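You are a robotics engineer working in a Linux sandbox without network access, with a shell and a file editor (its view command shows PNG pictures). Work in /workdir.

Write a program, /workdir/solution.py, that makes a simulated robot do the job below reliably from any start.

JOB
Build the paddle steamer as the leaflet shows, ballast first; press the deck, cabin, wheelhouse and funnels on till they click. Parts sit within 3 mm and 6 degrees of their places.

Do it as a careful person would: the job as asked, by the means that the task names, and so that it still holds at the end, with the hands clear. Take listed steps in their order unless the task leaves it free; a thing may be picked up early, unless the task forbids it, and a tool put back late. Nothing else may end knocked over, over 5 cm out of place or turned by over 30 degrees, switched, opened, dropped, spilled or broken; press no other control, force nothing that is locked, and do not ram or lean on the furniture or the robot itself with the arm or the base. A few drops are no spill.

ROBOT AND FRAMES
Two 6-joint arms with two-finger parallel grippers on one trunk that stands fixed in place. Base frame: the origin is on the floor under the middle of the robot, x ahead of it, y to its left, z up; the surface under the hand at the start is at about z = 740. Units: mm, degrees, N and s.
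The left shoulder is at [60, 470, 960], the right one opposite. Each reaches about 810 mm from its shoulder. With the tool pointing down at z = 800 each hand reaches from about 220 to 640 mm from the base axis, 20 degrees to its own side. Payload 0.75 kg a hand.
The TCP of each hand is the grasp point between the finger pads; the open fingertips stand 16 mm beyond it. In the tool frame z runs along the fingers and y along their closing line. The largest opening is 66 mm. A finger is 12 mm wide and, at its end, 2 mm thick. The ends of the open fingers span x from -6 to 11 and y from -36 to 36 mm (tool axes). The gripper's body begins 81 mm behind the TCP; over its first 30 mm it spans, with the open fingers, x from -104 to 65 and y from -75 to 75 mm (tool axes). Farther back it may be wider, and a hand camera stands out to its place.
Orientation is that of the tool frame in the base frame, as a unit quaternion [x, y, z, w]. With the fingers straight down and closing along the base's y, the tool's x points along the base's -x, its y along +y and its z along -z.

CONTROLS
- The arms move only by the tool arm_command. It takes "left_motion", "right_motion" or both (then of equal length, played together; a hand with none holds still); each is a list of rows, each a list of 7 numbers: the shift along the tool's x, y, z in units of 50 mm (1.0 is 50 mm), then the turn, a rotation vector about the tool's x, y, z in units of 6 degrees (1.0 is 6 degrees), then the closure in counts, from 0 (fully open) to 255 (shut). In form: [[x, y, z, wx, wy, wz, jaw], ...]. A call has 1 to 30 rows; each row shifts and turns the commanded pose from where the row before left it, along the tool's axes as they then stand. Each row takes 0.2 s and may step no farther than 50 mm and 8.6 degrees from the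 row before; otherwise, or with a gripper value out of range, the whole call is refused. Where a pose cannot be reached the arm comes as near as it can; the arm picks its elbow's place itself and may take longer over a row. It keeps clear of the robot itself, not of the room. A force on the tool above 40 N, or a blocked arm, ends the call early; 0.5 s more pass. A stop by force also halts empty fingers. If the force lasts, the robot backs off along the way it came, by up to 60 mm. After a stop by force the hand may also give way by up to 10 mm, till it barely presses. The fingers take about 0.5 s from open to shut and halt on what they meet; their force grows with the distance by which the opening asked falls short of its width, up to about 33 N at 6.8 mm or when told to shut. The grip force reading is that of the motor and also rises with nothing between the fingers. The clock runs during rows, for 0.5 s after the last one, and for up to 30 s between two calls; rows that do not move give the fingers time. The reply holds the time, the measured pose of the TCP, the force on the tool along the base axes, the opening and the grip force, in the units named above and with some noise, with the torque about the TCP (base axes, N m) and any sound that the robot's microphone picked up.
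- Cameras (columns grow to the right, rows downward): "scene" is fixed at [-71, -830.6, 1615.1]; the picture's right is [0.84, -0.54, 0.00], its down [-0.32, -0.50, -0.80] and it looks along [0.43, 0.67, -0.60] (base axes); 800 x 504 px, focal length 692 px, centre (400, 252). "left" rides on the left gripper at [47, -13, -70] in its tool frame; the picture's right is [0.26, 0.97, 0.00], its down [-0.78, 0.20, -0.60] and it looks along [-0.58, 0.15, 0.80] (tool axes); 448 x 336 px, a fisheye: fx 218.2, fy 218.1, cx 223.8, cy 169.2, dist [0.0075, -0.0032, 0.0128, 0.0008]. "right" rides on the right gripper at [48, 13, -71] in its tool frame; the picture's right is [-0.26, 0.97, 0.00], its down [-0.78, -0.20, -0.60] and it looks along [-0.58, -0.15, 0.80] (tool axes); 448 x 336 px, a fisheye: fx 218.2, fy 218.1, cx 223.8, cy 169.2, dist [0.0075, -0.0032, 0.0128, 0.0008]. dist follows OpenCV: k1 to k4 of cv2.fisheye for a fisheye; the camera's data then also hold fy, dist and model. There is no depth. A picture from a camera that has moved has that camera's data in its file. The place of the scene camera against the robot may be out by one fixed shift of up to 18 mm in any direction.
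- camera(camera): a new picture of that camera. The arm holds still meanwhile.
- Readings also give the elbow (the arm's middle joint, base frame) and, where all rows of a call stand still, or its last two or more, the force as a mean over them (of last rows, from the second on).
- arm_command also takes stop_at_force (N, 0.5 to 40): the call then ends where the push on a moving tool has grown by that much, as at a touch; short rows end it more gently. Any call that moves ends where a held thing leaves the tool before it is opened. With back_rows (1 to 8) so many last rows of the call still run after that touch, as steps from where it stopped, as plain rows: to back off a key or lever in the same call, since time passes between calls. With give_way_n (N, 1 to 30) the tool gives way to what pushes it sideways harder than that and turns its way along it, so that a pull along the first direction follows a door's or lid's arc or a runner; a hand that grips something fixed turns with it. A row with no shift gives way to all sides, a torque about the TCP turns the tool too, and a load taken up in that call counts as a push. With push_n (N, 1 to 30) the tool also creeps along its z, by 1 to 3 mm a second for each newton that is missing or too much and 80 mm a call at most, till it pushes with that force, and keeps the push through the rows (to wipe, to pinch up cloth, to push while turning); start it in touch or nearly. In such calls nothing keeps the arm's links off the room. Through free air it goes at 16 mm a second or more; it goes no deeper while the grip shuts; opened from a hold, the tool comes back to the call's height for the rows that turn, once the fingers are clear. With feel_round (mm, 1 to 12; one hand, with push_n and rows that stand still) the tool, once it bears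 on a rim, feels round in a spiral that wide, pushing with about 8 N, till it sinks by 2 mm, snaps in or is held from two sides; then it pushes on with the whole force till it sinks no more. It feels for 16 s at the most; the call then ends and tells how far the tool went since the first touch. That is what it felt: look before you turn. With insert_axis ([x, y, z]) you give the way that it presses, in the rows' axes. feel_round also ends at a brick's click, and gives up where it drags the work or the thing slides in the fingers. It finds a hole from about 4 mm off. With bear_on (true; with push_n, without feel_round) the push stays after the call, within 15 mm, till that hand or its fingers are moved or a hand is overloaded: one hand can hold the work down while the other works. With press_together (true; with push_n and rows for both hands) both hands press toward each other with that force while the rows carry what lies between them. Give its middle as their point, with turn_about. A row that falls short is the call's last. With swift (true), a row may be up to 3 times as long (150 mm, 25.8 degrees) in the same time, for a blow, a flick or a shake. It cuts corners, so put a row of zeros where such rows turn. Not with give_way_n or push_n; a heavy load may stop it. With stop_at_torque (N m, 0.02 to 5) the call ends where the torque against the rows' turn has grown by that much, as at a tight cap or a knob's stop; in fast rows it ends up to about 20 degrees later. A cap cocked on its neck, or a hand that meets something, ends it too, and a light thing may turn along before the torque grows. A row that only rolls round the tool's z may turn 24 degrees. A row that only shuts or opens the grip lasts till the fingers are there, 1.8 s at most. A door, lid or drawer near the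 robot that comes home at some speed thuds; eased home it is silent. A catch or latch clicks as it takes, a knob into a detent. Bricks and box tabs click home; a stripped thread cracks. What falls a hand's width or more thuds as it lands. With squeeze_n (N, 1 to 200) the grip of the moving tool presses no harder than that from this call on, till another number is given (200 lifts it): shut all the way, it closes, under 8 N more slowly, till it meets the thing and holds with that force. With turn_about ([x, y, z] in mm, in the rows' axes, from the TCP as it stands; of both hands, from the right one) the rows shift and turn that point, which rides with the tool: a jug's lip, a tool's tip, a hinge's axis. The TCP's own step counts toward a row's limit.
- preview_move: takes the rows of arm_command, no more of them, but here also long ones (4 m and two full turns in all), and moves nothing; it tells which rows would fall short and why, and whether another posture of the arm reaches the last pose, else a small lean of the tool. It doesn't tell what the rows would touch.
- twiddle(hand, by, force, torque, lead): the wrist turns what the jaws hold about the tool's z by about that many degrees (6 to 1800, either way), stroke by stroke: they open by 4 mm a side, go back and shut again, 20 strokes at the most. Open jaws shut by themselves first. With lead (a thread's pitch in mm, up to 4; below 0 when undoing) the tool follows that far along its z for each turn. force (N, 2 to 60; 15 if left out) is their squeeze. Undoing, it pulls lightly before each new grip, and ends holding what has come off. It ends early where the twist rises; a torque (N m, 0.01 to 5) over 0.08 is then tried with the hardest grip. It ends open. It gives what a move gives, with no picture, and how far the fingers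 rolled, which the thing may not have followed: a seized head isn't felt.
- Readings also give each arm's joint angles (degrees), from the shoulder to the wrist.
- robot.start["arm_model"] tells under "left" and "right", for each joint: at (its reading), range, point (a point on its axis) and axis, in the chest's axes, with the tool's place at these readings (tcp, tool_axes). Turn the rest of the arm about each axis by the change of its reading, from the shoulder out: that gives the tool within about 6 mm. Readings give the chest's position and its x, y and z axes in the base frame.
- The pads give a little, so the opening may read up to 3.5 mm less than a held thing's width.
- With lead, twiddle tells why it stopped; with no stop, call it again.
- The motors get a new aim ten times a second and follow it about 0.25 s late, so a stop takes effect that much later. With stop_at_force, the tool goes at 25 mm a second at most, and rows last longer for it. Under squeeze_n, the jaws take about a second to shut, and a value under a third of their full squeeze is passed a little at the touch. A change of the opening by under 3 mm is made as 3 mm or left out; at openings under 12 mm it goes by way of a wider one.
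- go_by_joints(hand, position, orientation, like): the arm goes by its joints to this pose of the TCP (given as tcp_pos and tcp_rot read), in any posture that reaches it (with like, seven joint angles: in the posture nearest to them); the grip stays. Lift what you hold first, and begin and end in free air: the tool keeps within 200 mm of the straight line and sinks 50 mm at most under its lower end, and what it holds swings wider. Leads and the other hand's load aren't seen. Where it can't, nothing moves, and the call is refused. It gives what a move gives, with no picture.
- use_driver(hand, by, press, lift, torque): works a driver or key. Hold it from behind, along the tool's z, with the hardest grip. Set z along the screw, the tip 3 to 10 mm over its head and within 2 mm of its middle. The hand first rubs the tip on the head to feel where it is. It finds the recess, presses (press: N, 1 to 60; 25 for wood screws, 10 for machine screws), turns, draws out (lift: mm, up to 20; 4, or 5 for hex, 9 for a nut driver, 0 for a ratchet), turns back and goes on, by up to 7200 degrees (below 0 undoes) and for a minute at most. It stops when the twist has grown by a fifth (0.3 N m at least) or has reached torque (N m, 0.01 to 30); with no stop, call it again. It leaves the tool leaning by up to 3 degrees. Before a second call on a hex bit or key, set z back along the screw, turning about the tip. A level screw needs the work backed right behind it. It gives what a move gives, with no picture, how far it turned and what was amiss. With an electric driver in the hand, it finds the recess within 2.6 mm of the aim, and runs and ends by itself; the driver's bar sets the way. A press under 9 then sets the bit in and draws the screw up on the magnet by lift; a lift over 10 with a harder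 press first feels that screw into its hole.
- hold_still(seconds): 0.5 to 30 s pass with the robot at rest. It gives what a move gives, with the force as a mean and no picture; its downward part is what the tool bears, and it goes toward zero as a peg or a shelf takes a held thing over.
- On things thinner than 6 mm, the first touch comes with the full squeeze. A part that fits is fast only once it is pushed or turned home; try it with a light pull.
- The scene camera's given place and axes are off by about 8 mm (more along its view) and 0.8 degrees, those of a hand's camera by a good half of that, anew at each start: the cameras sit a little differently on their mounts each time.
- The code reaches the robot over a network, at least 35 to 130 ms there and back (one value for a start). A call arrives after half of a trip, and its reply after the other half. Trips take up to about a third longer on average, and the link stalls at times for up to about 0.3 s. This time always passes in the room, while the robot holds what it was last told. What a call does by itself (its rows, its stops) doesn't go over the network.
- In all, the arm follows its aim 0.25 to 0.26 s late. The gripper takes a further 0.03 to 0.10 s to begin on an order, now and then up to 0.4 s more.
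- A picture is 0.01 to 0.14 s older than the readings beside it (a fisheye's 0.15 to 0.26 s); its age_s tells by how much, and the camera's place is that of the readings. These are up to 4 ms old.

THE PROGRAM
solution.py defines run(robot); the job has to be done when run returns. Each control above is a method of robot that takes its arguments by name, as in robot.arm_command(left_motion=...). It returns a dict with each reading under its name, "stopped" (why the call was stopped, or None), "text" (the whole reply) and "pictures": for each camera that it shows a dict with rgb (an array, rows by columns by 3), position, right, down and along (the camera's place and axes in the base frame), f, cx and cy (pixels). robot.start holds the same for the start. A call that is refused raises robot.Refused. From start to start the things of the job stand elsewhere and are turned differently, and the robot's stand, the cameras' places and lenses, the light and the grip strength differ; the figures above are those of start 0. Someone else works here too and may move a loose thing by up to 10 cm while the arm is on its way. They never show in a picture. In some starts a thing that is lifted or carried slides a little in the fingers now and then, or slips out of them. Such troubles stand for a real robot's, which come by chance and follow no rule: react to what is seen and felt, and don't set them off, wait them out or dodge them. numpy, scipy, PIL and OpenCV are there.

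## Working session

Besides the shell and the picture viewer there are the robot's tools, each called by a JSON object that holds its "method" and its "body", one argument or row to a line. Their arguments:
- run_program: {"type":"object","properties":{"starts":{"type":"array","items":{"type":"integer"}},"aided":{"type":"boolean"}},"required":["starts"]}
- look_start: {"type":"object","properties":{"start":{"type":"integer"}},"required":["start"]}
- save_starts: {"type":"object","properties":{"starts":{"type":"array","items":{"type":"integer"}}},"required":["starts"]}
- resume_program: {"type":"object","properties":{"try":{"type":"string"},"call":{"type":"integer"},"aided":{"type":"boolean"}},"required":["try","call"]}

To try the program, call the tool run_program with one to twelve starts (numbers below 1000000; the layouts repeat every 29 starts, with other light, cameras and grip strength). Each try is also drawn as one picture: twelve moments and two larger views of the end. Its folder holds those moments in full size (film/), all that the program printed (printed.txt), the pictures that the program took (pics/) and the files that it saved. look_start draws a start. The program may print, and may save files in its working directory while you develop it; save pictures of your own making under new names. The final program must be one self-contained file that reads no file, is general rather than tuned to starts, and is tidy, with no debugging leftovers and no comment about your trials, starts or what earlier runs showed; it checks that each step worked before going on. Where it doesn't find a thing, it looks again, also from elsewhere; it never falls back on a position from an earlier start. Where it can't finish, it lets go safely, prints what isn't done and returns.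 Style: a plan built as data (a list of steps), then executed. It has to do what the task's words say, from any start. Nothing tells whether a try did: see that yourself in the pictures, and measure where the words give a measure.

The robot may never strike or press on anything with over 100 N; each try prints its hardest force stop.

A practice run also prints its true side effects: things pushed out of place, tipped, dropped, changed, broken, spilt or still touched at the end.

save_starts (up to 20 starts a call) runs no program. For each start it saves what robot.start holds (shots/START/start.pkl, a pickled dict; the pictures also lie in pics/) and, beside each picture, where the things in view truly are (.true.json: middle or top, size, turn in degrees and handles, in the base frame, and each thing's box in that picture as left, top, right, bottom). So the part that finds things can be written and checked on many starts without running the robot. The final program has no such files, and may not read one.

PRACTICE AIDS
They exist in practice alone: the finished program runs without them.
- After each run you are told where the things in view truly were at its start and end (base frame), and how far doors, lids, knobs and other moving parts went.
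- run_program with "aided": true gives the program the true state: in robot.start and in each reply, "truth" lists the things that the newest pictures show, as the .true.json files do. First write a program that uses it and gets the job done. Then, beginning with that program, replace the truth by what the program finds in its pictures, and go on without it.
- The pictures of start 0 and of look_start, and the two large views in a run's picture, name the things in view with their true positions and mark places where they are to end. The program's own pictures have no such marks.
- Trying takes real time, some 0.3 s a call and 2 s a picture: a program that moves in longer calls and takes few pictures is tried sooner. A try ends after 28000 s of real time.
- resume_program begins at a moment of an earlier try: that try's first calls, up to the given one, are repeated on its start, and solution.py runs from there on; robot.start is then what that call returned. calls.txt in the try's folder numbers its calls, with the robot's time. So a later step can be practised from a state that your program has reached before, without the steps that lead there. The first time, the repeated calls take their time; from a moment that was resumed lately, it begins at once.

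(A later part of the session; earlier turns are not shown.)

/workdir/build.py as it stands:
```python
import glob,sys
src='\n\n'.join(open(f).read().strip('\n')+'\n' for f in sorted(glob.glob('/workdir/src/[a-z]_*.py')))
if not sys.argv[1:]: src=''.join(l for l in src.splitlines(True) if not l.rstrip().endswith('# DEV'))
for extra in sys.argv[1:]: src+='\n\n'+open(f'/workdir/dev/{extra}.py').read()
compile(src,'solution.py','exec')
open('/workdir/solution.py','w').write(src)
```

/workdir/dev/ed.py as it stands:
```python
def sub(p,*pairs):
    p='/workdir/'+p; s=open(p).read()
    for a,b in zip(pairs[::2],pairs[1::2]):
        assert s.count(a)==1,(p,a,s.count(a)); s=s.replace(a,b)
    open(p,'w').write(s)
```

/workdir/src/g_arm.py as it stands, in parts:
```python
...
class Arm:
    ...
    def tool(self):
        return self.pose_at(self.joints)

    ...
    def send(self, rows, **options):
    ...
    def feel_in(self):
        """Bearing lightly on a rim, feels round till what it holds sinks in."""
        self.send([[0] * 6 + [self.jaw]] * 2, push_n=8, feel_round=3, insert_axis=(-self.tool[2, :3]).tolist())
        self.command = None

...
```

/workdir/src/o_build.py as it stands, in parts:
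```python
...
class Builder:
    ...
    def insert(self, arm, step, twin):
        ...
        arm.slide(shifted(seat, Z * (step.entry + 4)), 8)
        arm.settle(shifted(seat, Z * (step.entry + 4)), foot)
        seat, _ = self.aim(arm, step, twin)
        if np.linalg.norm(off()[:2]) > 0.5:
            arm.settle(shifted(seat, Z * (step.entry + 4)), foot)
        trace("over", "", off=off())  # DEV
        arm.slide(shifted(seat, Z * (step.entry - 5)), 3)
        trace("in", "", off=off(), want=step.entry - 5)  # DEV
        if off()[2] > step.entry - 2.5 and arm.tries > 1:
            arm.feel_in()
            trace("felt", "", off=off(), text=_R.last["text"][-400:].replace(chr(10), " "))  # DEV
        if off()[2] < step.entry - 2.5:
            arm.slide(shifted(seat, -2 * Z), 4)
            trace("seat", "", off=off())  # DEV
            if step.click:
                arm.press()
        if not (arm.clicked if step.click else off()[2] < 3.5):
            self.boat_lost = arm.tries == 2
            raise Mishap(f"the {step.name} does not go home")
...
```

{"method": "resume_program", "body": {
  "try": "020_start39",
  "call": 524,
  "aided": true
}}

```text
start 39: the program ran to its end; ended at 1853 s after 414 calls; force stops 0; side effects: none; picture: runs/022_start39/film.png
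truly, at the start (base frame, mm): toy steamer hull middle [476.0, 97.0, 760.0], turned -168.0 degrees; ballast block middle [529.0, 337.0, 758.0], turned -91.0 degrees; ballast block middle [528.0, 267.0, 758.0], turned -91.0 degrees; paddle wheel middle [535.0, 434.0, 774.0], turned -91.0 degrees; funnel top middle [611.0, -195.0, 755.0], turned 105.0 degrees; toy lifebuoy middle [500.0, -195.0, 760.0], turned -90.0 degrees; toy barrel middle [457.0, -215.0, 762.0], turned 55.0 degrees; funnel top middle [575.0, -238.0, 755.0], turned -5.0 degrees; toy lifebuoy middle [500.0, -275.0, 760.0], turned -90.0 degrees; toy barrel middle [466.0, -409.0, 762.0], turned -54.0 degrees; toy mast middle [610.0, -360.0, 796.0], turned -90.0 degrees; toy pennant middle [393.0, -324.0, 759.0], turned -25.0 degrees; steamer deck middle [739.0, 358.0, 761.0], turned -91.0 degrees; steamer cabin middle [473.0, 508.0, 766.0], turned -169.0 degrees; wheelhouse middle [603.0, 272.0, 763.0], turned 119.0 degrees; steamer funnel middle [679.0, -208.0, 758.0], turned 72.0 degrees
truly, at the end (base frame, mm): toy steamer hull middle [273.0, -14.0, 760.0], turned -89.0 degrees; paddle wheel middle [273.0, 103.0, 770.0], turned 91.0 degrees; funnel top middle [273.0, 17.0, 852.0], turned 148.0 degrees; toy lifebuoy middle [297.0, 49.0, 783.0], turned 16.0 degrees; toy barrel middle [252.0, -82.0, 792.0], turned 40.0 degrees; funnel top middle [274.0, -10.0, 852.0], turned 41.0 degrees; toy lifebuoy middle [249.0, 49.0, 783.0], turned 47.0 degrees; toy barrel middle [296.0, -82.0, 792.0], turned 35.0 degrees; toy mast middle [274.0, -116.0, 826.0], turned 147.0 degrees; toy pennant middle [275.0, -104.0, 859.0], turned -90.0 degrees; steamer deck middle [274.0, -38.0, 781.0], turned -89.0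 degrees; steamer cabin middle [273.0, -14.0, 800.0], turned -90.0 degrees; wheelhouse middle [274.0, -42.0, 823.0], turned -89.0 degrees; steamer funnel middle [273.0, -10.0, 831.0], turned 29.0 degrees; steamer funnel middle [273.0, 17.0, 831.0], turned 43.0 degrees; small toy parts board middle [539.0, -280.0, 751.0], turned -90.0 degrees
wheelhouse: the wheelhouse does not go home
wheelhouse: the left arm fell short: stopped in row 2 (left hand): it sank and bears again, or is held
wheelhouse: the left arm fell short: stopped in row 2 (left hand): it sank and bears again, or is held
wheelhouse: the left arm fell short: stopped in row 2 (left hand): it sank and bears again, or is held
wheelhouse: the wheelhouse does not go home
wheelhouse: the left arm fell short: stopped in row 2 (left hand): it sank and bears again, or is held
wheelhouse: the left arm fell short: stopped in row 2 (left hand): it sank and bears again, or is held
wheelhouse: the left arm fell short: stopped in row 2 (left hand): it sank and bears again, or is held
wheelhouse: the wheelhouse does not go home
wheelhouse: the left arm fell short: stopped in row 2 (left hand): it sank and bears again, or is held
wheelhouse: the left arm fell short: stopped in row 2 (left hand): it sank and bears again, or is held
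wheelhouse: the left arm fell short: stopped in row 2 (left hand): it sank and bears again, or is held
aft funnel top: the aft funnel top does not go home
aft funnel top: the aft funnel top does not go home
pennant: the pennant does not go home
pennant: the right arm fell short: stopped in row 2 (right hand): it sank and bears again, or is he
The paddle steamer is built.
calls 938 time 1853 cpu 70
```

```bash
cd /workdir; cut -c1-520 runs/022_start39/trace.txt | grep " in \|felt\|MISH\|seat\|!\|check\|touch" | head -60
```

```text
549 1060s in  off[0.1 -0.7 9.3] want[4.30]
549 1060s MISHAP the wheelhouse does not go home 
561 1079s in  off[-0.0 -0.2 9.1] want[4.30]
562 1086s   ! stopped in row 2 (left hand): it sank and bears again, or is held from two sides; the commanded pose is now the measured one [] 
562 1086s MISHAP the left arm fell short: stopped in row 2 (left hand): it sank and bears again, or is held from two sides; the commanded pose is now the measured one 
571 1099s in  off[0.3 -0.2 9.1] want[4.30]
572 1109s   ! stopped in row 2 (left hand): it sank and bears again, or is held from two sides; the commanded pose is now the measured one [] 
572 1109s MISHAP the left arm fell short: stopped in row 2 (left hand): it sank and bears again, or is held from two sides; the commanded pose is now the measured one 
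580 1121s in  off[1.2 -2.0 9.6] want[4.30]
581 1131s   ! stopped in row 2 (left hand): it sank and bears again, or is held from two sides; the commanded pose is now the measured one [] 
581 1131s MISHAP the left arm fell short: stopped in row 2 (left hand): it sank and bears again, or is held from two sides; the commanded pose is now the measured one 
617 1198s in  off[0.5 -1.5 9.1] want[4.30]
617 1198s MISHAP the wheelhouse does not go home 
624 1209s in  off[0.3 -1.4 9.2] want[4.30]
625 1218s   ! stopped in row 2 (left hand): it sank and bears again, or is held from two sides; the commanded pose is now the measured one [] 
625 1218s MISHAP the left arm fell short: stopped in row 2 (left hand): it sank and bears again, or is held from two sides; the commanded pose is now the measured one 
633 1230s in  off[-0.9 -0.5 9.4] want[4.30]
634 1235s   ! stopped in row 2 (left hand): it sank and bears again, or is held from two sides; the commanded pose is now the measured one [] 
634 1235s MISHAP the left arm fell short: stopped in row 2 (left hand): it sank and bears again, or is held from two sides; the commanded pose is now the measured one 
647 1254s in  off[-0.5 -0.4 9.3] want[4.30]
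648 1259s   ! stopped in row 2 (left hand): it sank and bears again, or is held from two sides; the commanded pose is now the measured one [] 
648 1259s MISHAP the left arm fell short: stopped in row 2 (left hand): it sank and bears again, or is held from two sides; the commanded pose is now the measured one 
684 1325s in  off[-0.5 -0.7 9.6] want[4.30]
684 1325s MISHAP the wheelhouse does not go home 
696 1343s in  off[-0.3 -1.2 9.1] want[4.30]
697 1352s   ! stopped in row 2 (left hand): it sank and bears again, or is held from two sides; the commanded pose is now the measured one [] 
697 1352s MISHAP the left arm fell short: stopped in row 2 (left hand): it sank and bears again, or is held from two sides; the commanded pose is now the measured one 
705 1365s in  off[0.1 -1.8 9.3] want[4.30]
706 1371s   ! stopped in row 2 (left hand): it sank and bears again, or is held from two sides; the commanded pose is now the measured one [] 
706 1371s MISHAP the left arm fell short: stopped in row 2 (left hand): it sank and bears again, or is held from two sides; the commanded pose is now the measured one 
717 1388s in  off[-1.3 -0.1 9.2] want[4.30]
718 1397s   ! stopped in row 2 (left hand): it sank and bears again, or is held from two sides; the commanded pose is now the measured one [] 
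718 1397s MISHAP the left arm fell short: stopped in row 2 (left hand): it sank and bears again, or is held from two sides; the commanded pose is now the measured one 
750 1458s in  off[-0.8 -0.0 3.2] want[4.30]
751 1459s seat  off[-0.5 -0.7 1.8]
754 1462s   !  ['heard: snap'] 
785 1527s in  off[-1.0 1.2 11.0] want[11]
786 1529s seat  off[-0.4 1.1 0.8]
789 1532s check mast score[0.96] off[-0.1 -0.5 0.1 -0.5 -0.1 0.0]
801 1562s touch funnel top spare[1.31] rise[1.77] F[4.5 2.3 2.1]
813 1580s in  off[1.5 2.4 10.7] want[5.40]
813 1580s MISHAP the aft funnel top does not go home 
823 1596s in  off[1.5 1.7 11.5] want[5.40]
824 1614s felt  off[2.8 1.7 11.2] text[e: [0.07, 0.1, 0.01] right_finger_gap: 20.3 right_finger_force: 32.8 right_joint angles: [63.4, 31.5, 0.0, 83.0, 5.6, 53.3, 144.8] right_elbow: [153.0, -284.1, 1185.0] right joints allow a turn about the tool's z of: [30.0, -320.0] the right tool went since the first touch: [-0.2, -2.8, -0.4] chest position: [-0.1, -0.2, 960.1] chest axes: [[1.0, 0.0, 0.0001], [0.0, 1.0, 0.0], [-0.0001, 0.0, 1.0]]]
824 1614s MISHAP the aft funnel top does not go home 
846 1665s in  off[-1.1 1.8 8.8] want[5.40]
847 1683s felt  off[-0.2 3.1 1.1] text[e: [0.11, 0.04, 0.0] right_finger_gap: 20.3 right_finger_force: 33.1 right_joint angles: [63.7, 32.8, 0.0, 82.9, 6.0, 52.6, 142.6] right_elbow: [153.9, -280.1, 1179.9] right joints allow a turn about the tool's z of: [30.0, -310.0] the right tool went since the first touch: [-0.1, -1.4, -0.1] chest position: [-0.0, -0.1, 960.1] chest axes: [[1.0, 0.0, 0.0], [0.0, 1.0, -0.0001], [0.0, 0.0001, 1.0]]]
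849 1685s seat  off[-1.0 1.9 1.5]
852 1688s check aft funnel top score[1.34] off[-0.0 -0.5 -1.2 0.6 -0.2 0.1]
864 1715s touch funnel top spare[1.72] rise[1.71] F[-1.3 -0.5 1.4]
874 1732s in  off[-1.6 0.9 5.0] want[5.40]
875 1733s seat  off[-1.5 1.0 -0.2]
878 1736s check fore funnel top score[1.29] off[-0.1 -0.6 -1.0 0.0 0.7 -0.2]
899 1776s in  off[0.9 4.7 26.4] want[20.70]
899 1776s MISHAP the pennant does not go home 
910 1791s in  off[1.1 2.1 26.6] want[20.70]
911 1803s   ! stopped in row 2 (right hand): it sank and bears again, or is held from two sides; the commanded pose is now the measured one [] 
911 1803s MISHAP the right arm fell short: stopped in row 2 (right hand): it sank and bears again, or is held from two sides; the commanded pose is now the measured one 
923 1819s in  off[-0.0 0.8 21.9] want[20.70]
924 1822s seat  off[0.2 -0.3 0.4]
```

```bash
cd /workdir/dev && python - <<'E'
from ed import sub
sub('src/g_arm.py','''        self.send([[0] * 6 + [self.jaw]] * 2, push_n=8, feel_round=3, insert_axis=(-self.tool[2, :3]).tolist())
''','''        with suppress(Mishap):      # the robot ends the call when it has sunk
            self.send([[0] * 6 + [self.jaw]] * 2, push_n=8, feel_round=3, insert_axis=(-self.tool[2, :3]).tolist())
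''')
sub('src/o_build.py',' and arm.tries > 1:',':',''', text=_R.last["text"][-400:].replace(chr(10), " "))''',')')
E
cd .. && rm -f bias.txt stop.txt && python build.py hook
```

```text
(no output)
```

{"method": "run_program", "body": {
  "starts": [44,31,30,56,57,54,52,35],
  "aided": true
}}

```text
start 44: the program ran to its end; ended at 1539 s after 809 calls; force stops 0; side effects: none; picture: runs/023_start44/film.png
truly, at the start (base frame, mm): toy steamer hull middle [520.0, -12.0, 760.0], turned -19.0 degrees; ballast block middle [598.0, 198.0, 758.0], turned -157.0 degrees; ballast block middle [493.0, 132.0, 755.0], turned 48.0 degrees; paddle wheel middle [500.0, 337.0, 774.0], turned -73.0 degrees; funnel top middle [580.0, -295.0, 755.0], turned -90.0 degrees; toy lifebuoy middle [500.0, -295.0, 760.0], turned -90.0 degrees; toy barrel middle [417.0, -357.0, 762.0], turned -116.0 degrees; funnel top middle [561.0, -333.0, 755.0], turned -138.0 degrees; toy lifebuoy middle [500.0, -375.0, 760.0], turned -90.0 degrees; toy barrel middle [337.0, -522.0, 754.0], turned -47.0 degrees; toy mast middle [610.0, -460.0, 796.0], turned -90.0 degrees; toy pennant middle [311.0, -337.0, 751.0], turned 144.0 degrees; steamer deck middle [717.0, 328.0, 761.0], turned -73.0 degrees; steamer cabin middle [600.0, 351.0, 770.0], turned -73.0 degrees; wheelhouse middle [639.0, 227.0, 763.0], turned -73.0 degrees; steamer funnel middle [632.0, -297.0, 758.0], turned 122.0 degrees
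truly, at the end (base frame, mm): toy steamer hull middle [285.0, -16.0, 760.0], turned -90.0 degrees; paddle wheel middle [285.0, 100.0, 770.0], turned 90.0 degrees; funnel top middle [285.0, 15.0, 852.0], turned 119.0 degrees; toy lifebuoy middle [309.0, 49.0, 783.0], turned 165.0 degrees; toy barrel middle [262.0, -85.0, 792.0], turned -101.0 degrees; funnel top middle [285.0, -12.0, 852.0], turned -94.0 degrees; toy lifebuoy middle [262.0, 48.0, 783.0], turned -14.0 degrees; toy barrel middle [307.0, -84.0, 792.0], turned 72.0 degrees; toy mast middle [284.0, -118.0, 826.0], turned -3.0 degrees; toy pennant middle [284.0, -106.0, 859.0], turned -91.0 degrees; steamer deck middle [285.0, -40.0, 781.0], turned -90.0 degrees; steamer cabin middle [285.0, -16.0, 800.0], turned -90.0 degrees; wheelhouse middle [285.0, -44.0, 823.0], turned -90.0 degrees; steamer funnel middle [285.0, 15.0, 831.0], turned -121.0 degrees; steamer funnel middle [285.0, -12.0, 831.0], turned 75.0 degrees; small toy parts board middle [539.0, -380.0, 751.0], turned -90.0 degrees
The paddle steamer is built.
calls 809 time 1539 cpu 109

start 31: the program ran to its end; ended at 1440 s after 764 calls; force stops 0; side effects: none; picture: runs/023_start31/film.png
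truly, at the start (base frame, mm): toy steamer hull middle [509.0, -18.0, 760.0], turned -118.0 degrees; ballast block middle [523.0, 294.0, 758.0], turned -102.0 degrees; ballast block middle [524.0, 231.0, 758.0], turned -52.0 degrees; paddle wheel middle [548.0, 388.0, 774.0], turned -102.0 degrees; funnel top middle [577.0, -304.0, 755.0], turned -91.0 degrees; toy lifebuoy middle [497.0, -302.0, 760.0], turned -91.0 degrees; toy barrel middle [342.0, -481.0, 750.0], turned -94.0 degrees; funnel top middle [576.0, -384.0, 755.0], turned -91.0 degrees; toy lifebuoy middle [496.0, -382.0, 760.0], turned -91.0 degrees; toy barrel middle [349.0, -321.0, 750.0], turned 92.0 degrees; toy mast middle [605.0, -469.0, 796.0], turned -91.0 degrees; toy pennant middle [434.0, -382.0, 759.0], turned 5.0 degrees; steamer deck middle [734.0, 274.0, 761.0], turned -102.0 degrees; steamer cabin middle [642.0, 351.0, 770.0], turned -102.0 degrees; wheelhouse middle [625.0, 192.0, 763.0], turned 18.0 degrees; steamer funnel middle [647.0, -334.0, 758.0], turned -56.0 degrees
truly, at the end (base frame, mm): toy steamer hull middle [271.0, -17.0, 760.0], turned -90.0 degrees; paddle wheel middle [272.0, 100.0, 770.0], turned 90.0 degrees; funnel top middle [271.0, 15.0, 852.0], turned 134.0 degrees; toy lifebuoy middle [247.0, 47.0, 783.0], turned 89.0 degrees; toy barrel middle [249.0, -84.0, 792.0], turned 18.0 degrees; funnel top middle [271.0, -13.0, 852.0], turned 134.0 degrees; toy lifebuoy middle [296.0, 47.0, 783.0], turned 165.0 degrees; toy barrel middle [293.0, -85.0, 792.0], turned -168.0 degrees; toy mast middle [271.0, -119.0, 826.0], turned -153.0 degrees; toy pennant middle [272.0, -107.0, 859.0], turned -90.0 degrees; steamer deck middle [271.0, -41.0, 781.0], turned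 -90.0 degrees; steamer cabin middle [271.0, -17.0, 800.0], turned -90.0 degrees; wheelhouse middle [271.0, -45.0, 823.0], turned -90.0 degrees; steamer funnel middle [271.0, -13.0, 831.0], turned 146.0 degrees; steamer funnel middle [271.0, 14.0, 831.0], turned -6.0 degrees; small toy parts board middle [535.0, -388.0, 751.0], turned -91.0 degrees
The paddle steamer is built.
calls 764 time 1440 cpu 126

start 30: the program ran to its end; ended at 1458 s after 738 calls; force stops 0; side effects: none; picture: runs/023_start30/film.png
truly, at the start (base frame, mm): toy steamer hull middle [519.0, 18.0, 760.0], turned -150.0 degrees; ballast block middle [535.0, 274.0, 758.0], turned -87.0 degrees; ballast block middle [567.0, 194.0, 758.0], turned 97.0 degrees; paddle wheel middle [535.0, 371.0, 774.0], turned -87.0 degrees; funnel top middle [500.0, -241.0, 752.0], turned -159.0 degrees; toy lifebuoy middle [500.0, -295.0, 760.0], turned -90.0 degrees; toy barrel middle [340.0, -499.0, 754.0], turned -79.0 degrees; funnel top middle [580.0, -375.0, 755.0], turned -90.0 degrees; toy lifebuoy middle [500.0, -375.0, 760.0], turned -90.0 degrees; toy barrel middle [367.0, -445.0, 754.0], turned -153.0 degrees; toy mast middle [610.0, -460.0, 796.0], turned -90.0 degrees; toy pennant middle [402.0, -303.0, 759.0], turned -32.0 degrees; steamer deck middle [743.0, 308.0, 761.0], turned -87.0 degrees; steamer cabin middle [635.0, 360.0, 770.0], turned -87.0 degrees; wheelhouse middle [646.0, 200.0, 763.0], turned -42.0 degrees; steamer funnel middle [694.0, -344.0, 758.0], turned 95.0 degrees
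truly, at the end (base frame, mm): toy steamer hull middle [279.0, -17.0, 760.0], turned -90.0 degrees; paddle wheel middle [279.0, 100.0, 770.0], turned 90.0 degrees; toy lifebuoy middle [255.0, 48.0, 783.0], turned -75.0 degrees; toy barrel middle [300.0, -86.0, 792.0], turned 126.0 degrees; toy lifebuoy middle [303.0, 46.0, 783.0], turned 149.0 degrees; toy barrel middle [256.0, -85.0, 792.0], turned -138.0 degrees; toy mast middle [279.0, -119.0, 826.0], turned 148.0 degrees; toy pennant middle [278.0, -107.0, 859.0], turned -90.0 degrees; steamer deck middle [278.0, -41.0, 781.0], turned -90.0 degrees; steamer cabin middle [279.0, -17.0, 800.0], turned -90.0 degrees; wheelhouse middle [278.0, -45.0, 823.0], turned -90.0 degrees; steamer funnel middle [279.0, -13.0, 831.0], turned 36.0 degrees; steamer funnel middle [279.0, 14.0, 831.0], turned -141.0 degrees; small toy parts board middle [540.0, -380.0, 751.0], turned -90.0 degrees; large toy parts board middle [643.0, 305.0, 746.0], turned -87.0 degrees
starboard barrel: the starboard barrel does not go home
aft funnel top: the right arm fell short: stopped in row 24 (right hand): the held thing left the tool; th
fore funnel top: the fore funnel top does not go home
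The paddle steamer is built.
calls 738 time 1458 cpu 133

start 56: the program ran to its end; ended at 1418 s after 750 calls; force stops 0; side effects: none; picture: runs/023_start56/film.png
truly, at the start (base frame, mm): toy steamer hull middle [471.0, -71.0, 760.0], turned -30.0 degrees; ballast block middle [484.0, 423.0, 750.0], turned -28.0 degrees; ballast block middle [501.0, 156.0, 758.0], turned -154.0 degrees; paddle wheel middle [515.0, 336.0, 774.0], turned -90.0 degrees; funnel top middle [607.0, -336.0, 755.0], turned 132.0 degrees; toy lifebuoy middle [500.0, -295.0, 760.0], turned -90.0 degrees; toy barrel middle [228.0, -401.0, 754.0], turned -13.0 degrees; funnel top middle [506.0, -241.0, 752.0], turned -137.0 degrees; toy lifebuoy middle [500.0, -375.0, 760.0], turned -90.0 degrees; toy barrel middle [285.0, -289.0, 754.0], turned 155.0 degrees; toy mast middle [610.0, -460.0, 796.0], turned -90.0 degrees; toy pennant middle [437.0, -467.0, 759.0], turned -79.0 degrees; steamer deck middle [720.0, 263.0, 761.0], turned -90.0 degrees; steamer cabin middle [615.0, 320.0, 770.0], turned -90.0 degrees; wheelhouse middle [595.0, 176.0, 763.0], turned 46.0 degrees; steamer funnel middle [695.0, -341.0, 758.0], turned 166.0 degrees
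truly, at the end (base frame, mm): toy steamer hull middle [278.0, -20.0, 760.0], turned -89.0 degrees; paddle wheel middle [277.0, 97.0, 770.0], turned -89.0 degrees; funnel top middle [278.0, 10.0, 852.0], turned 27.0 degrees; toy lifebuoy middle [301.0, 44.0, 783.0], turned -60.0 degrees; toy barrel middle [301.0, -88.0, 792.0], turned -12.0 degrees; funnel top middle [278.0, -17.0, 852.0], turned 63.0 degrees; toy lifebuoy middle [253.0, 42.0, 783.0], turned 84.0 degrees; toy barrel middle [256.0, -88.0, 792.0], turned 110.0 degrees; toy mast middle [279.0, -122.0, 826.0], turned -149.0 degrees; toy pennant middle [280.0, -110.0, 859.0], turned -90.0 degrees; steamer deck middle [278.0, -44.0, 781.0], turned -89.0 degrees; steamer cabin middle [278.0, -20.0, 800.0], turned -89.0 degrees; wheelhouse middle [279.0, -48.0, 823.0], turned 91.0 degrees; steamer funnel middle [278.0, -16.0, 831.0], turned -30.0 degrees; steamer funnel middle [278.0, 11.0, 831.0], turned -136.0 degrees; small toy parts board middle [540.0, -380.0, 751.0], turned -90.0 degrees
The paddle steamer is built.
calls 750 time 1418 cpu 141

start 57: the program ran to its end; ended at 1404 s after 724 calls; force stops 0; side effects: none; picture: runs/023_start57/film.png
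truly, at the start (base frame, mm): toy steamer hull middle [469.0, 11.0, 760.0], turned 114.0 degrees; ballast block middle [496.0, 327.0, 758.0], turned -92.0 degrees; ballast block middle [500.0, 237.0, 758.0], turned -101.0 degrees; paddle wheel middle [505.0, 423.0, 774.0], turned -92.0 degrees; funnel top middle [541.0, -274.0, 755.0], turned 101.0 degrees; toy lifebuoy middle [500.0, -245.0, 760.0], turned -90.0 degrees; toy barrel middle [420.0, -454.0, 762.0], turned -126.0 degrees; funnel top middle [499.0, -191.0, 752.0], turned 134.0 degrees; toy lifebuoy middle [500.0, -325.0, 760.0], turned -90.0 degrees; toy barrel middle [329.0, -290.0, 754.0], turned 42.0 degrees; toy mast middle [610.0, -410.0, 796.0], turned -90.0 degrees; toy pennant middle [239.0, -280.0, 751.0], turned -114.0 degrees; steamer deck middle [707.0, 342.0, 761.0], turned -92.0 degrees; steamer cabin middle [604.0, 403.0, 770.0], turned -92.0 degrees; wheelhouse middle [611.0, 251.0, 763.0], turned -173.0 degrees; steamer funnel middle [667.0, -256.0, 758.0], turned -165.0 degrees
truly, at the end (base frame, mm): toy steamer hull middle [285.0, -17.0, 760.0], turned -90.0 degrees; paddle wheel middle [286.0, 100.0, 770.0], turned 90.0 degrees; funnel top middle [285.0, 14.0, 852.0], turned 37.0 degrees; toy lifebuoy middle [310.0, 47.0, 783.0], turned 61.0 degrees; toy barrel middle [263.0, -84.0, 792.0], turned -80.0 degrees; funnel top middle [285.0, -13.0, 852.0], turned 147.0 degrees; toy lifebuoy middle [262.0, 47.0, 783.0], turned -30.0 degrees; toy barrel middle [307.0, -85.0, 792.0], turned -76.0 degrees; toy mast middle [284.0, -118.0, 826.0], turned 153.0 degrees; toy pennant middle [284.0, -107.0, 859.0], turned -91.0 degrees; steamer deck middle [285.0, -41.0, 781.0], turned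 -90.0 degrees; steamer cabin middle [285.0, -17.0, 800.0], turned -91.0 degrees; wheelhouse middle [285.0, -45.0, 823.0], turned 89.0 degrees; steamer funnel middle [285.0, -13.0, 831.0], turned -11.0 degrees; steamer funnel middle [286.0, 14.0, 831.0], turned 149.0 degrees; small toy parts board middle [540.0, -331.0, 751.0], turned -90.0 degrees
deck: the left arm fell short: stopped in row 20 (left hand): the held thing left the tool; the 
starboard barrel: the right arm fell short: stopped in row 5 (right hand): the held thing left the tool; the
The paddle steamer is built.
calls 724 time 1404 cpu 149

start 54: the program ran to its end; ended at 916 s after 455 calls; force stops 0; side effects: ps buoy is still touched; picture: runs/023_start54/film.png
truly, at the start (base frame, mm): toy steamer hull middle [491.0, 86.0, 760.0], turned 12.0 degrees; ballast block middle [540.0, 276.0, 758.0], turned 137.0 degrees; ballast block middle [518.0, 504.0, 756.0], turned -54.0 degrees; paddle wheel middle [552.0, 440.0, 774.0], turned -86.0 degrees; funnel top middle [544.0, -219.0, 755.0], turned -145.0 degrees; toy lifebuoy middle [500.0, -195.0, 760.0], turned -90.0 degrees; toy barrel middle [404.0, -208.0, 762.0], turned 50.0 degrees; funnel top middle [580.0, -275.0, 755.0], turned -90.0 degrees; toy lifebuoy middle [500.0, -275.0, 760.0], turned -90.0 degrees; toy barrel middle [364.0, -336.0, 754.0], turned -36.0 degrees; toy mast middle [610.0, -360.0, 796.0], turned -90.0 degrees; toy pennant middle [316.0, -310.0, 751.0], turned 9.0 degrees; steamer deck middle [762.0, 379.0, 761.0], turned -86.0 degrees; steamer cabin middle [653.0, 430.0, 770.0], turned -86.0 degrees; wheelhouse middle [657.0, 269.0, 763.0], turned -4.0 degrees; steamer funnel middle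 [623.0, -197.0, 758.0], turned 17.0 degrees
truly, at the end (base frame, mm): toy steamer hull middle [273.0, -17.0, 760.0], turned -92.0 degrees; paddle wheel middle [277.0, 99.0, 770.0], turned 88.0 degrees; funnel top middle [544.0, -219.0, 755.0], turned -145.0 degrees; toy lifebuoy middle [412.0, -462.0, 775.0], turned 105.0 degrees; funnel top middle [580.0, -275.0, 755.0], turned -90.0 degrees; toy lifebuoy middle [299.0, 46.0, 783.0], turned 44.0 degrees; toy barrel middle [250.0, -84.0, 792.0], turned -23.0 degrees; toy mast middle [610.0, -360.0, 796.0], turned -90.0 degrees; toy pennant middle [316.0, -310.0, 751.0], turned 9.0 degrees; steamer deck middle [272.0, -41.0, 781.0], turned -92.0 degrees; steamer cabin middle [653.0, 430.0, 770.0], turned -86.0 degrees; wheelhouse middle [657.0, 269.0, 763.0], turned -4.0 degrees; steamer funnel middle [623.0, -197.0, 758.0], turned 17.0 degrees; steamer funnel middle [660.0, -275.0, 771.0], turned -90.0 degrees; small toy parts board middle [540.0, -280.0, 751.0], turned -90.0 degrees; large toy parts board middle [662.0, 375.0, 746.0], turned -86.0 degrees
starboard lifebuoy: the lifebuoy cannot be brought anywhere as it is held
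starboard lifebuoy: the lifebuoy cannot be brought anywhere as it is held
starboard lifebuoy: the lifebuoy cannot be brought anywhere as it is held
starboard lifebuoy: the lifebuoy cannot be brought anywhere as it is held
starboard lifebuoy: the lifebuoy cannot be brought anywhere as it is held
starboard lifebuoy: the lifebuoy cannot be brought anywhere as it is held
starboard lifebuoy: the lifebuoy cannot be brought anywhere as it is held
starboard lifebuoy: the lifebuoy cannot be brought anywhere as it is held
starboard lifebuoy: the lifebuoy cannot be brought anywhere as it is held
starboard lifebuoy: the lifebuoy cannot be brought anywhere as it is held
starboard lifebuoy: the lifebuoy cannot be brought anywhere as it is held
starboard lifebuoy: the lifebuoy cannot be brought anywhere as it is held
starboard lifebuoy: the lifebuoy cannot be brought anywhere as it is held
starboard lifebuoy: the lifebuoy cannot be brought anywhere as it is held
starboard lifebuoy: the lifebuoy cannot be brought anywhere as it is held
Stopping: the starboard lifebuoy could not be fitted.
Not done: starboard lifebuoy, cabin, aft funnel, fore funnel, wheelhouse, mast, aft funnel top, fore funnel top, pennant
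calls 455 time 916 cpu 101

start 52: the program ran to its end; ended at 1517 s after 766 calls; force stops 0; side effects: none; picture: runs/023_start52/film.png
truly, at the start (base frame, mm): toy steamer hull middle [523.0, 105.0, 760.0], turned -50.0 degrees; ballast block middle [557.0, 332.0, 758.0], turned -149.0 degrees; ballast block middle [534.0, 263.0, 750.0], turned -170.0 degrees; paddle wheel middle [447.0, 521.0, 765.0], turned -46.0 degrees; funnel top middle [580.0, -195.0, 755.0], turned -90.0 degrees; toy lifebuoy middle [500.0, -195.0, 760.0], turned -90.0 degrees; toy barrel middle [365.0, -190.0, 754.0], turned 51.0 degrees; funnel top middle [582.0, -237.0, 755.0], turned 111.0 degrees; toy lifebuoy middle [500.0, -275.0, 760.0], turned -90.0 degrees; toy barrel middle [404.0, -387.0, 762.0], turned -89.0 degrees; toy mast middle [610.0, -360.0, 796.0], turned -90.0 degrees; toy pennant middle [411.0, -441.0, 751.0], turned 73.0 degrees; steamer deck middle [739.0, 402.0, 761.0], turned -93.0 degrees; steamer cabin middle [637.0, 464.0, 770.0], turned -93.0 degrees; wheelhouse middle [647.0, 308.0, 763.0], turned 47.0 degrees; steamer funnel middle [660.0, -195.0, 771.0], turned -90.0 degrees
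truly, at the end (base frame, mm): toy steamer hull middle [274.0, -17.0, 760.0], turned -90.0 degrees; paddle wheel middle [273.0, 100.0, 770.0], turned -90.0 degrees; funnel top middle [274.0, -13.0, 852.0], turned 149.0 degrees; toy lifebuoy middle [250.0, 47.0, 783.0], turned -14.0 degrees; toy barrel middle [296.0, -85.0, 792.0], turned 113.0 degrees; funnel top middle [274.0, 14.0, 852.0], turned 6.0 degrees; toy lifebuoy middle [298.0, 48.0, 783.0], turned 165.0 degrees; toy barrel middle [252.0, -85.0, 792.0], turned -180.0 degrees; toy mast middle [274.0, -119.0, 826.0], turned -164.0 degrees; steamer deck middle [274.0, -41.0, 781.0], turned -90.0 degrees; steamer cabin middle [274.0, -17.0, 800.0], turned -90.0 degrees; wheelhouse middle [274.0, -45.0, 823.0], turned 90.0 degrees; steamer funnel middle [274.0, 14.0, 831.0], turned 175.0 degrees; steamer funnel middle [274.0, -13.0, 831.0], turned 92.0 degrees; small toy parts board middle [540.0, -280.0, 751.0], turned -90.0 degrees; large toy parts board middle [639.0, 409.0, 746.0], turned -93.0 degrees
The paddle steamer is built.
calls 766 time 1516 cpu 125

start 35: the program ran to its end; ended at 1412 s after 726 calls; force stops 0; side effects: none; picture: runs/023_start35/film.png
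truly, at the start (base frame, mm): toy steamer hull middle [553.0, 100.0, 760.0], turned 100.0 degrees; ballast block middle [518.0, 399.0, 758.0], turned -98.0 degrees; ballast block middle [547.0, 312.0, 758.0], turned 109.0 degrees; paddle wheel middle [536.0, 494.0, 774.0], turned -98.0 degrees; funnel top middle [580.0, -195.0, 755.0], turned -90.0 degrees; toy lifebuoy middle [500.0, -195.0, 760.0], turned -90.0 degrees; toy barrel middle [277.0, -297.0, 754.0], turned 80.0 degrees; funnel top middle [609.0, -232.0, 755.0], turned -4.0 degrees; toy lifebuoy middle [500.0, -275.0, 760.0], turned -90.0 degrees; toy barrel middle [433.0, -388.0, 762.0], turned -145.0 degrees; toy mast middle [610.0, -360.0, 796.0], turned -90.0 degrees; toy pennant middle [219.0, -200.0, 751.0], turned -177.0 degrees; steamer deck middle [729.0, 392.0, 761.0], turned -98.0 degrees; steamer cabin middle [633.0, 463.0, 770.0], turned -98.0 degrees; wheelhouse middle [485.0, 278.0, 758.0], turned -107.0 degrees; steamer funnel middle [662.0, -232.0, 758.0], turned -31.0 degrees
truly, at the end (base frame, mm): toy steamer hull middle [283.0, -14.0, 760.0], turned -90.0 degrees; paddle wheel middle [285.0, 103.0, 770.0], turned 90.0 degrees; funnel top middle [283.0, -10.0, 852.0], turned 0.0 degrees; toy lifebuoy middle [260.0, 52.0, 783.0], turned -105.0 degrees; toy barrel middle [260.0, -82.0, 792.0], turned 138.0 degrees; funnel top middle [283.0, 17.0, 852.0], turned -4.0 degrees; toy lifebuoy middle [308.0, 51.0, 783.0], turned 0.0 degrees; toy barrel middle [304.0, -82.0, 792.0], turned 109.0 degrees; toy mast middle [282.0, -115.0, 826.0], turned 13.0 degrees; toy pennant middle [282.0, -104.0, 859.0], turned -90.0 degrees; steamer deck middle [283.0, -38.0, 781.0], turned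 -91.0 degrees; steamer cabin middle [283.0, -14.0, 800.0], turned -91.0 degrees; wheelhouse middle [283.0, -42.0, 823.0], turned 89.0 degrees; steamer funnel middle [283.0, -10.0, 831.0], turned 101.0 degrees; steamer funnel middle [284.0, 17.0, 831.0], turned 74.0 degrees; small toy parts board middle [540.0, -280.0, 751.0], turned -90.0 degrees
pennant: the pennant cannot be gripped where it lies
pennant: the pennant cannot be gripped where it lies
The paddle steamer is built.
calls 726 time 1412 cpu 109
```

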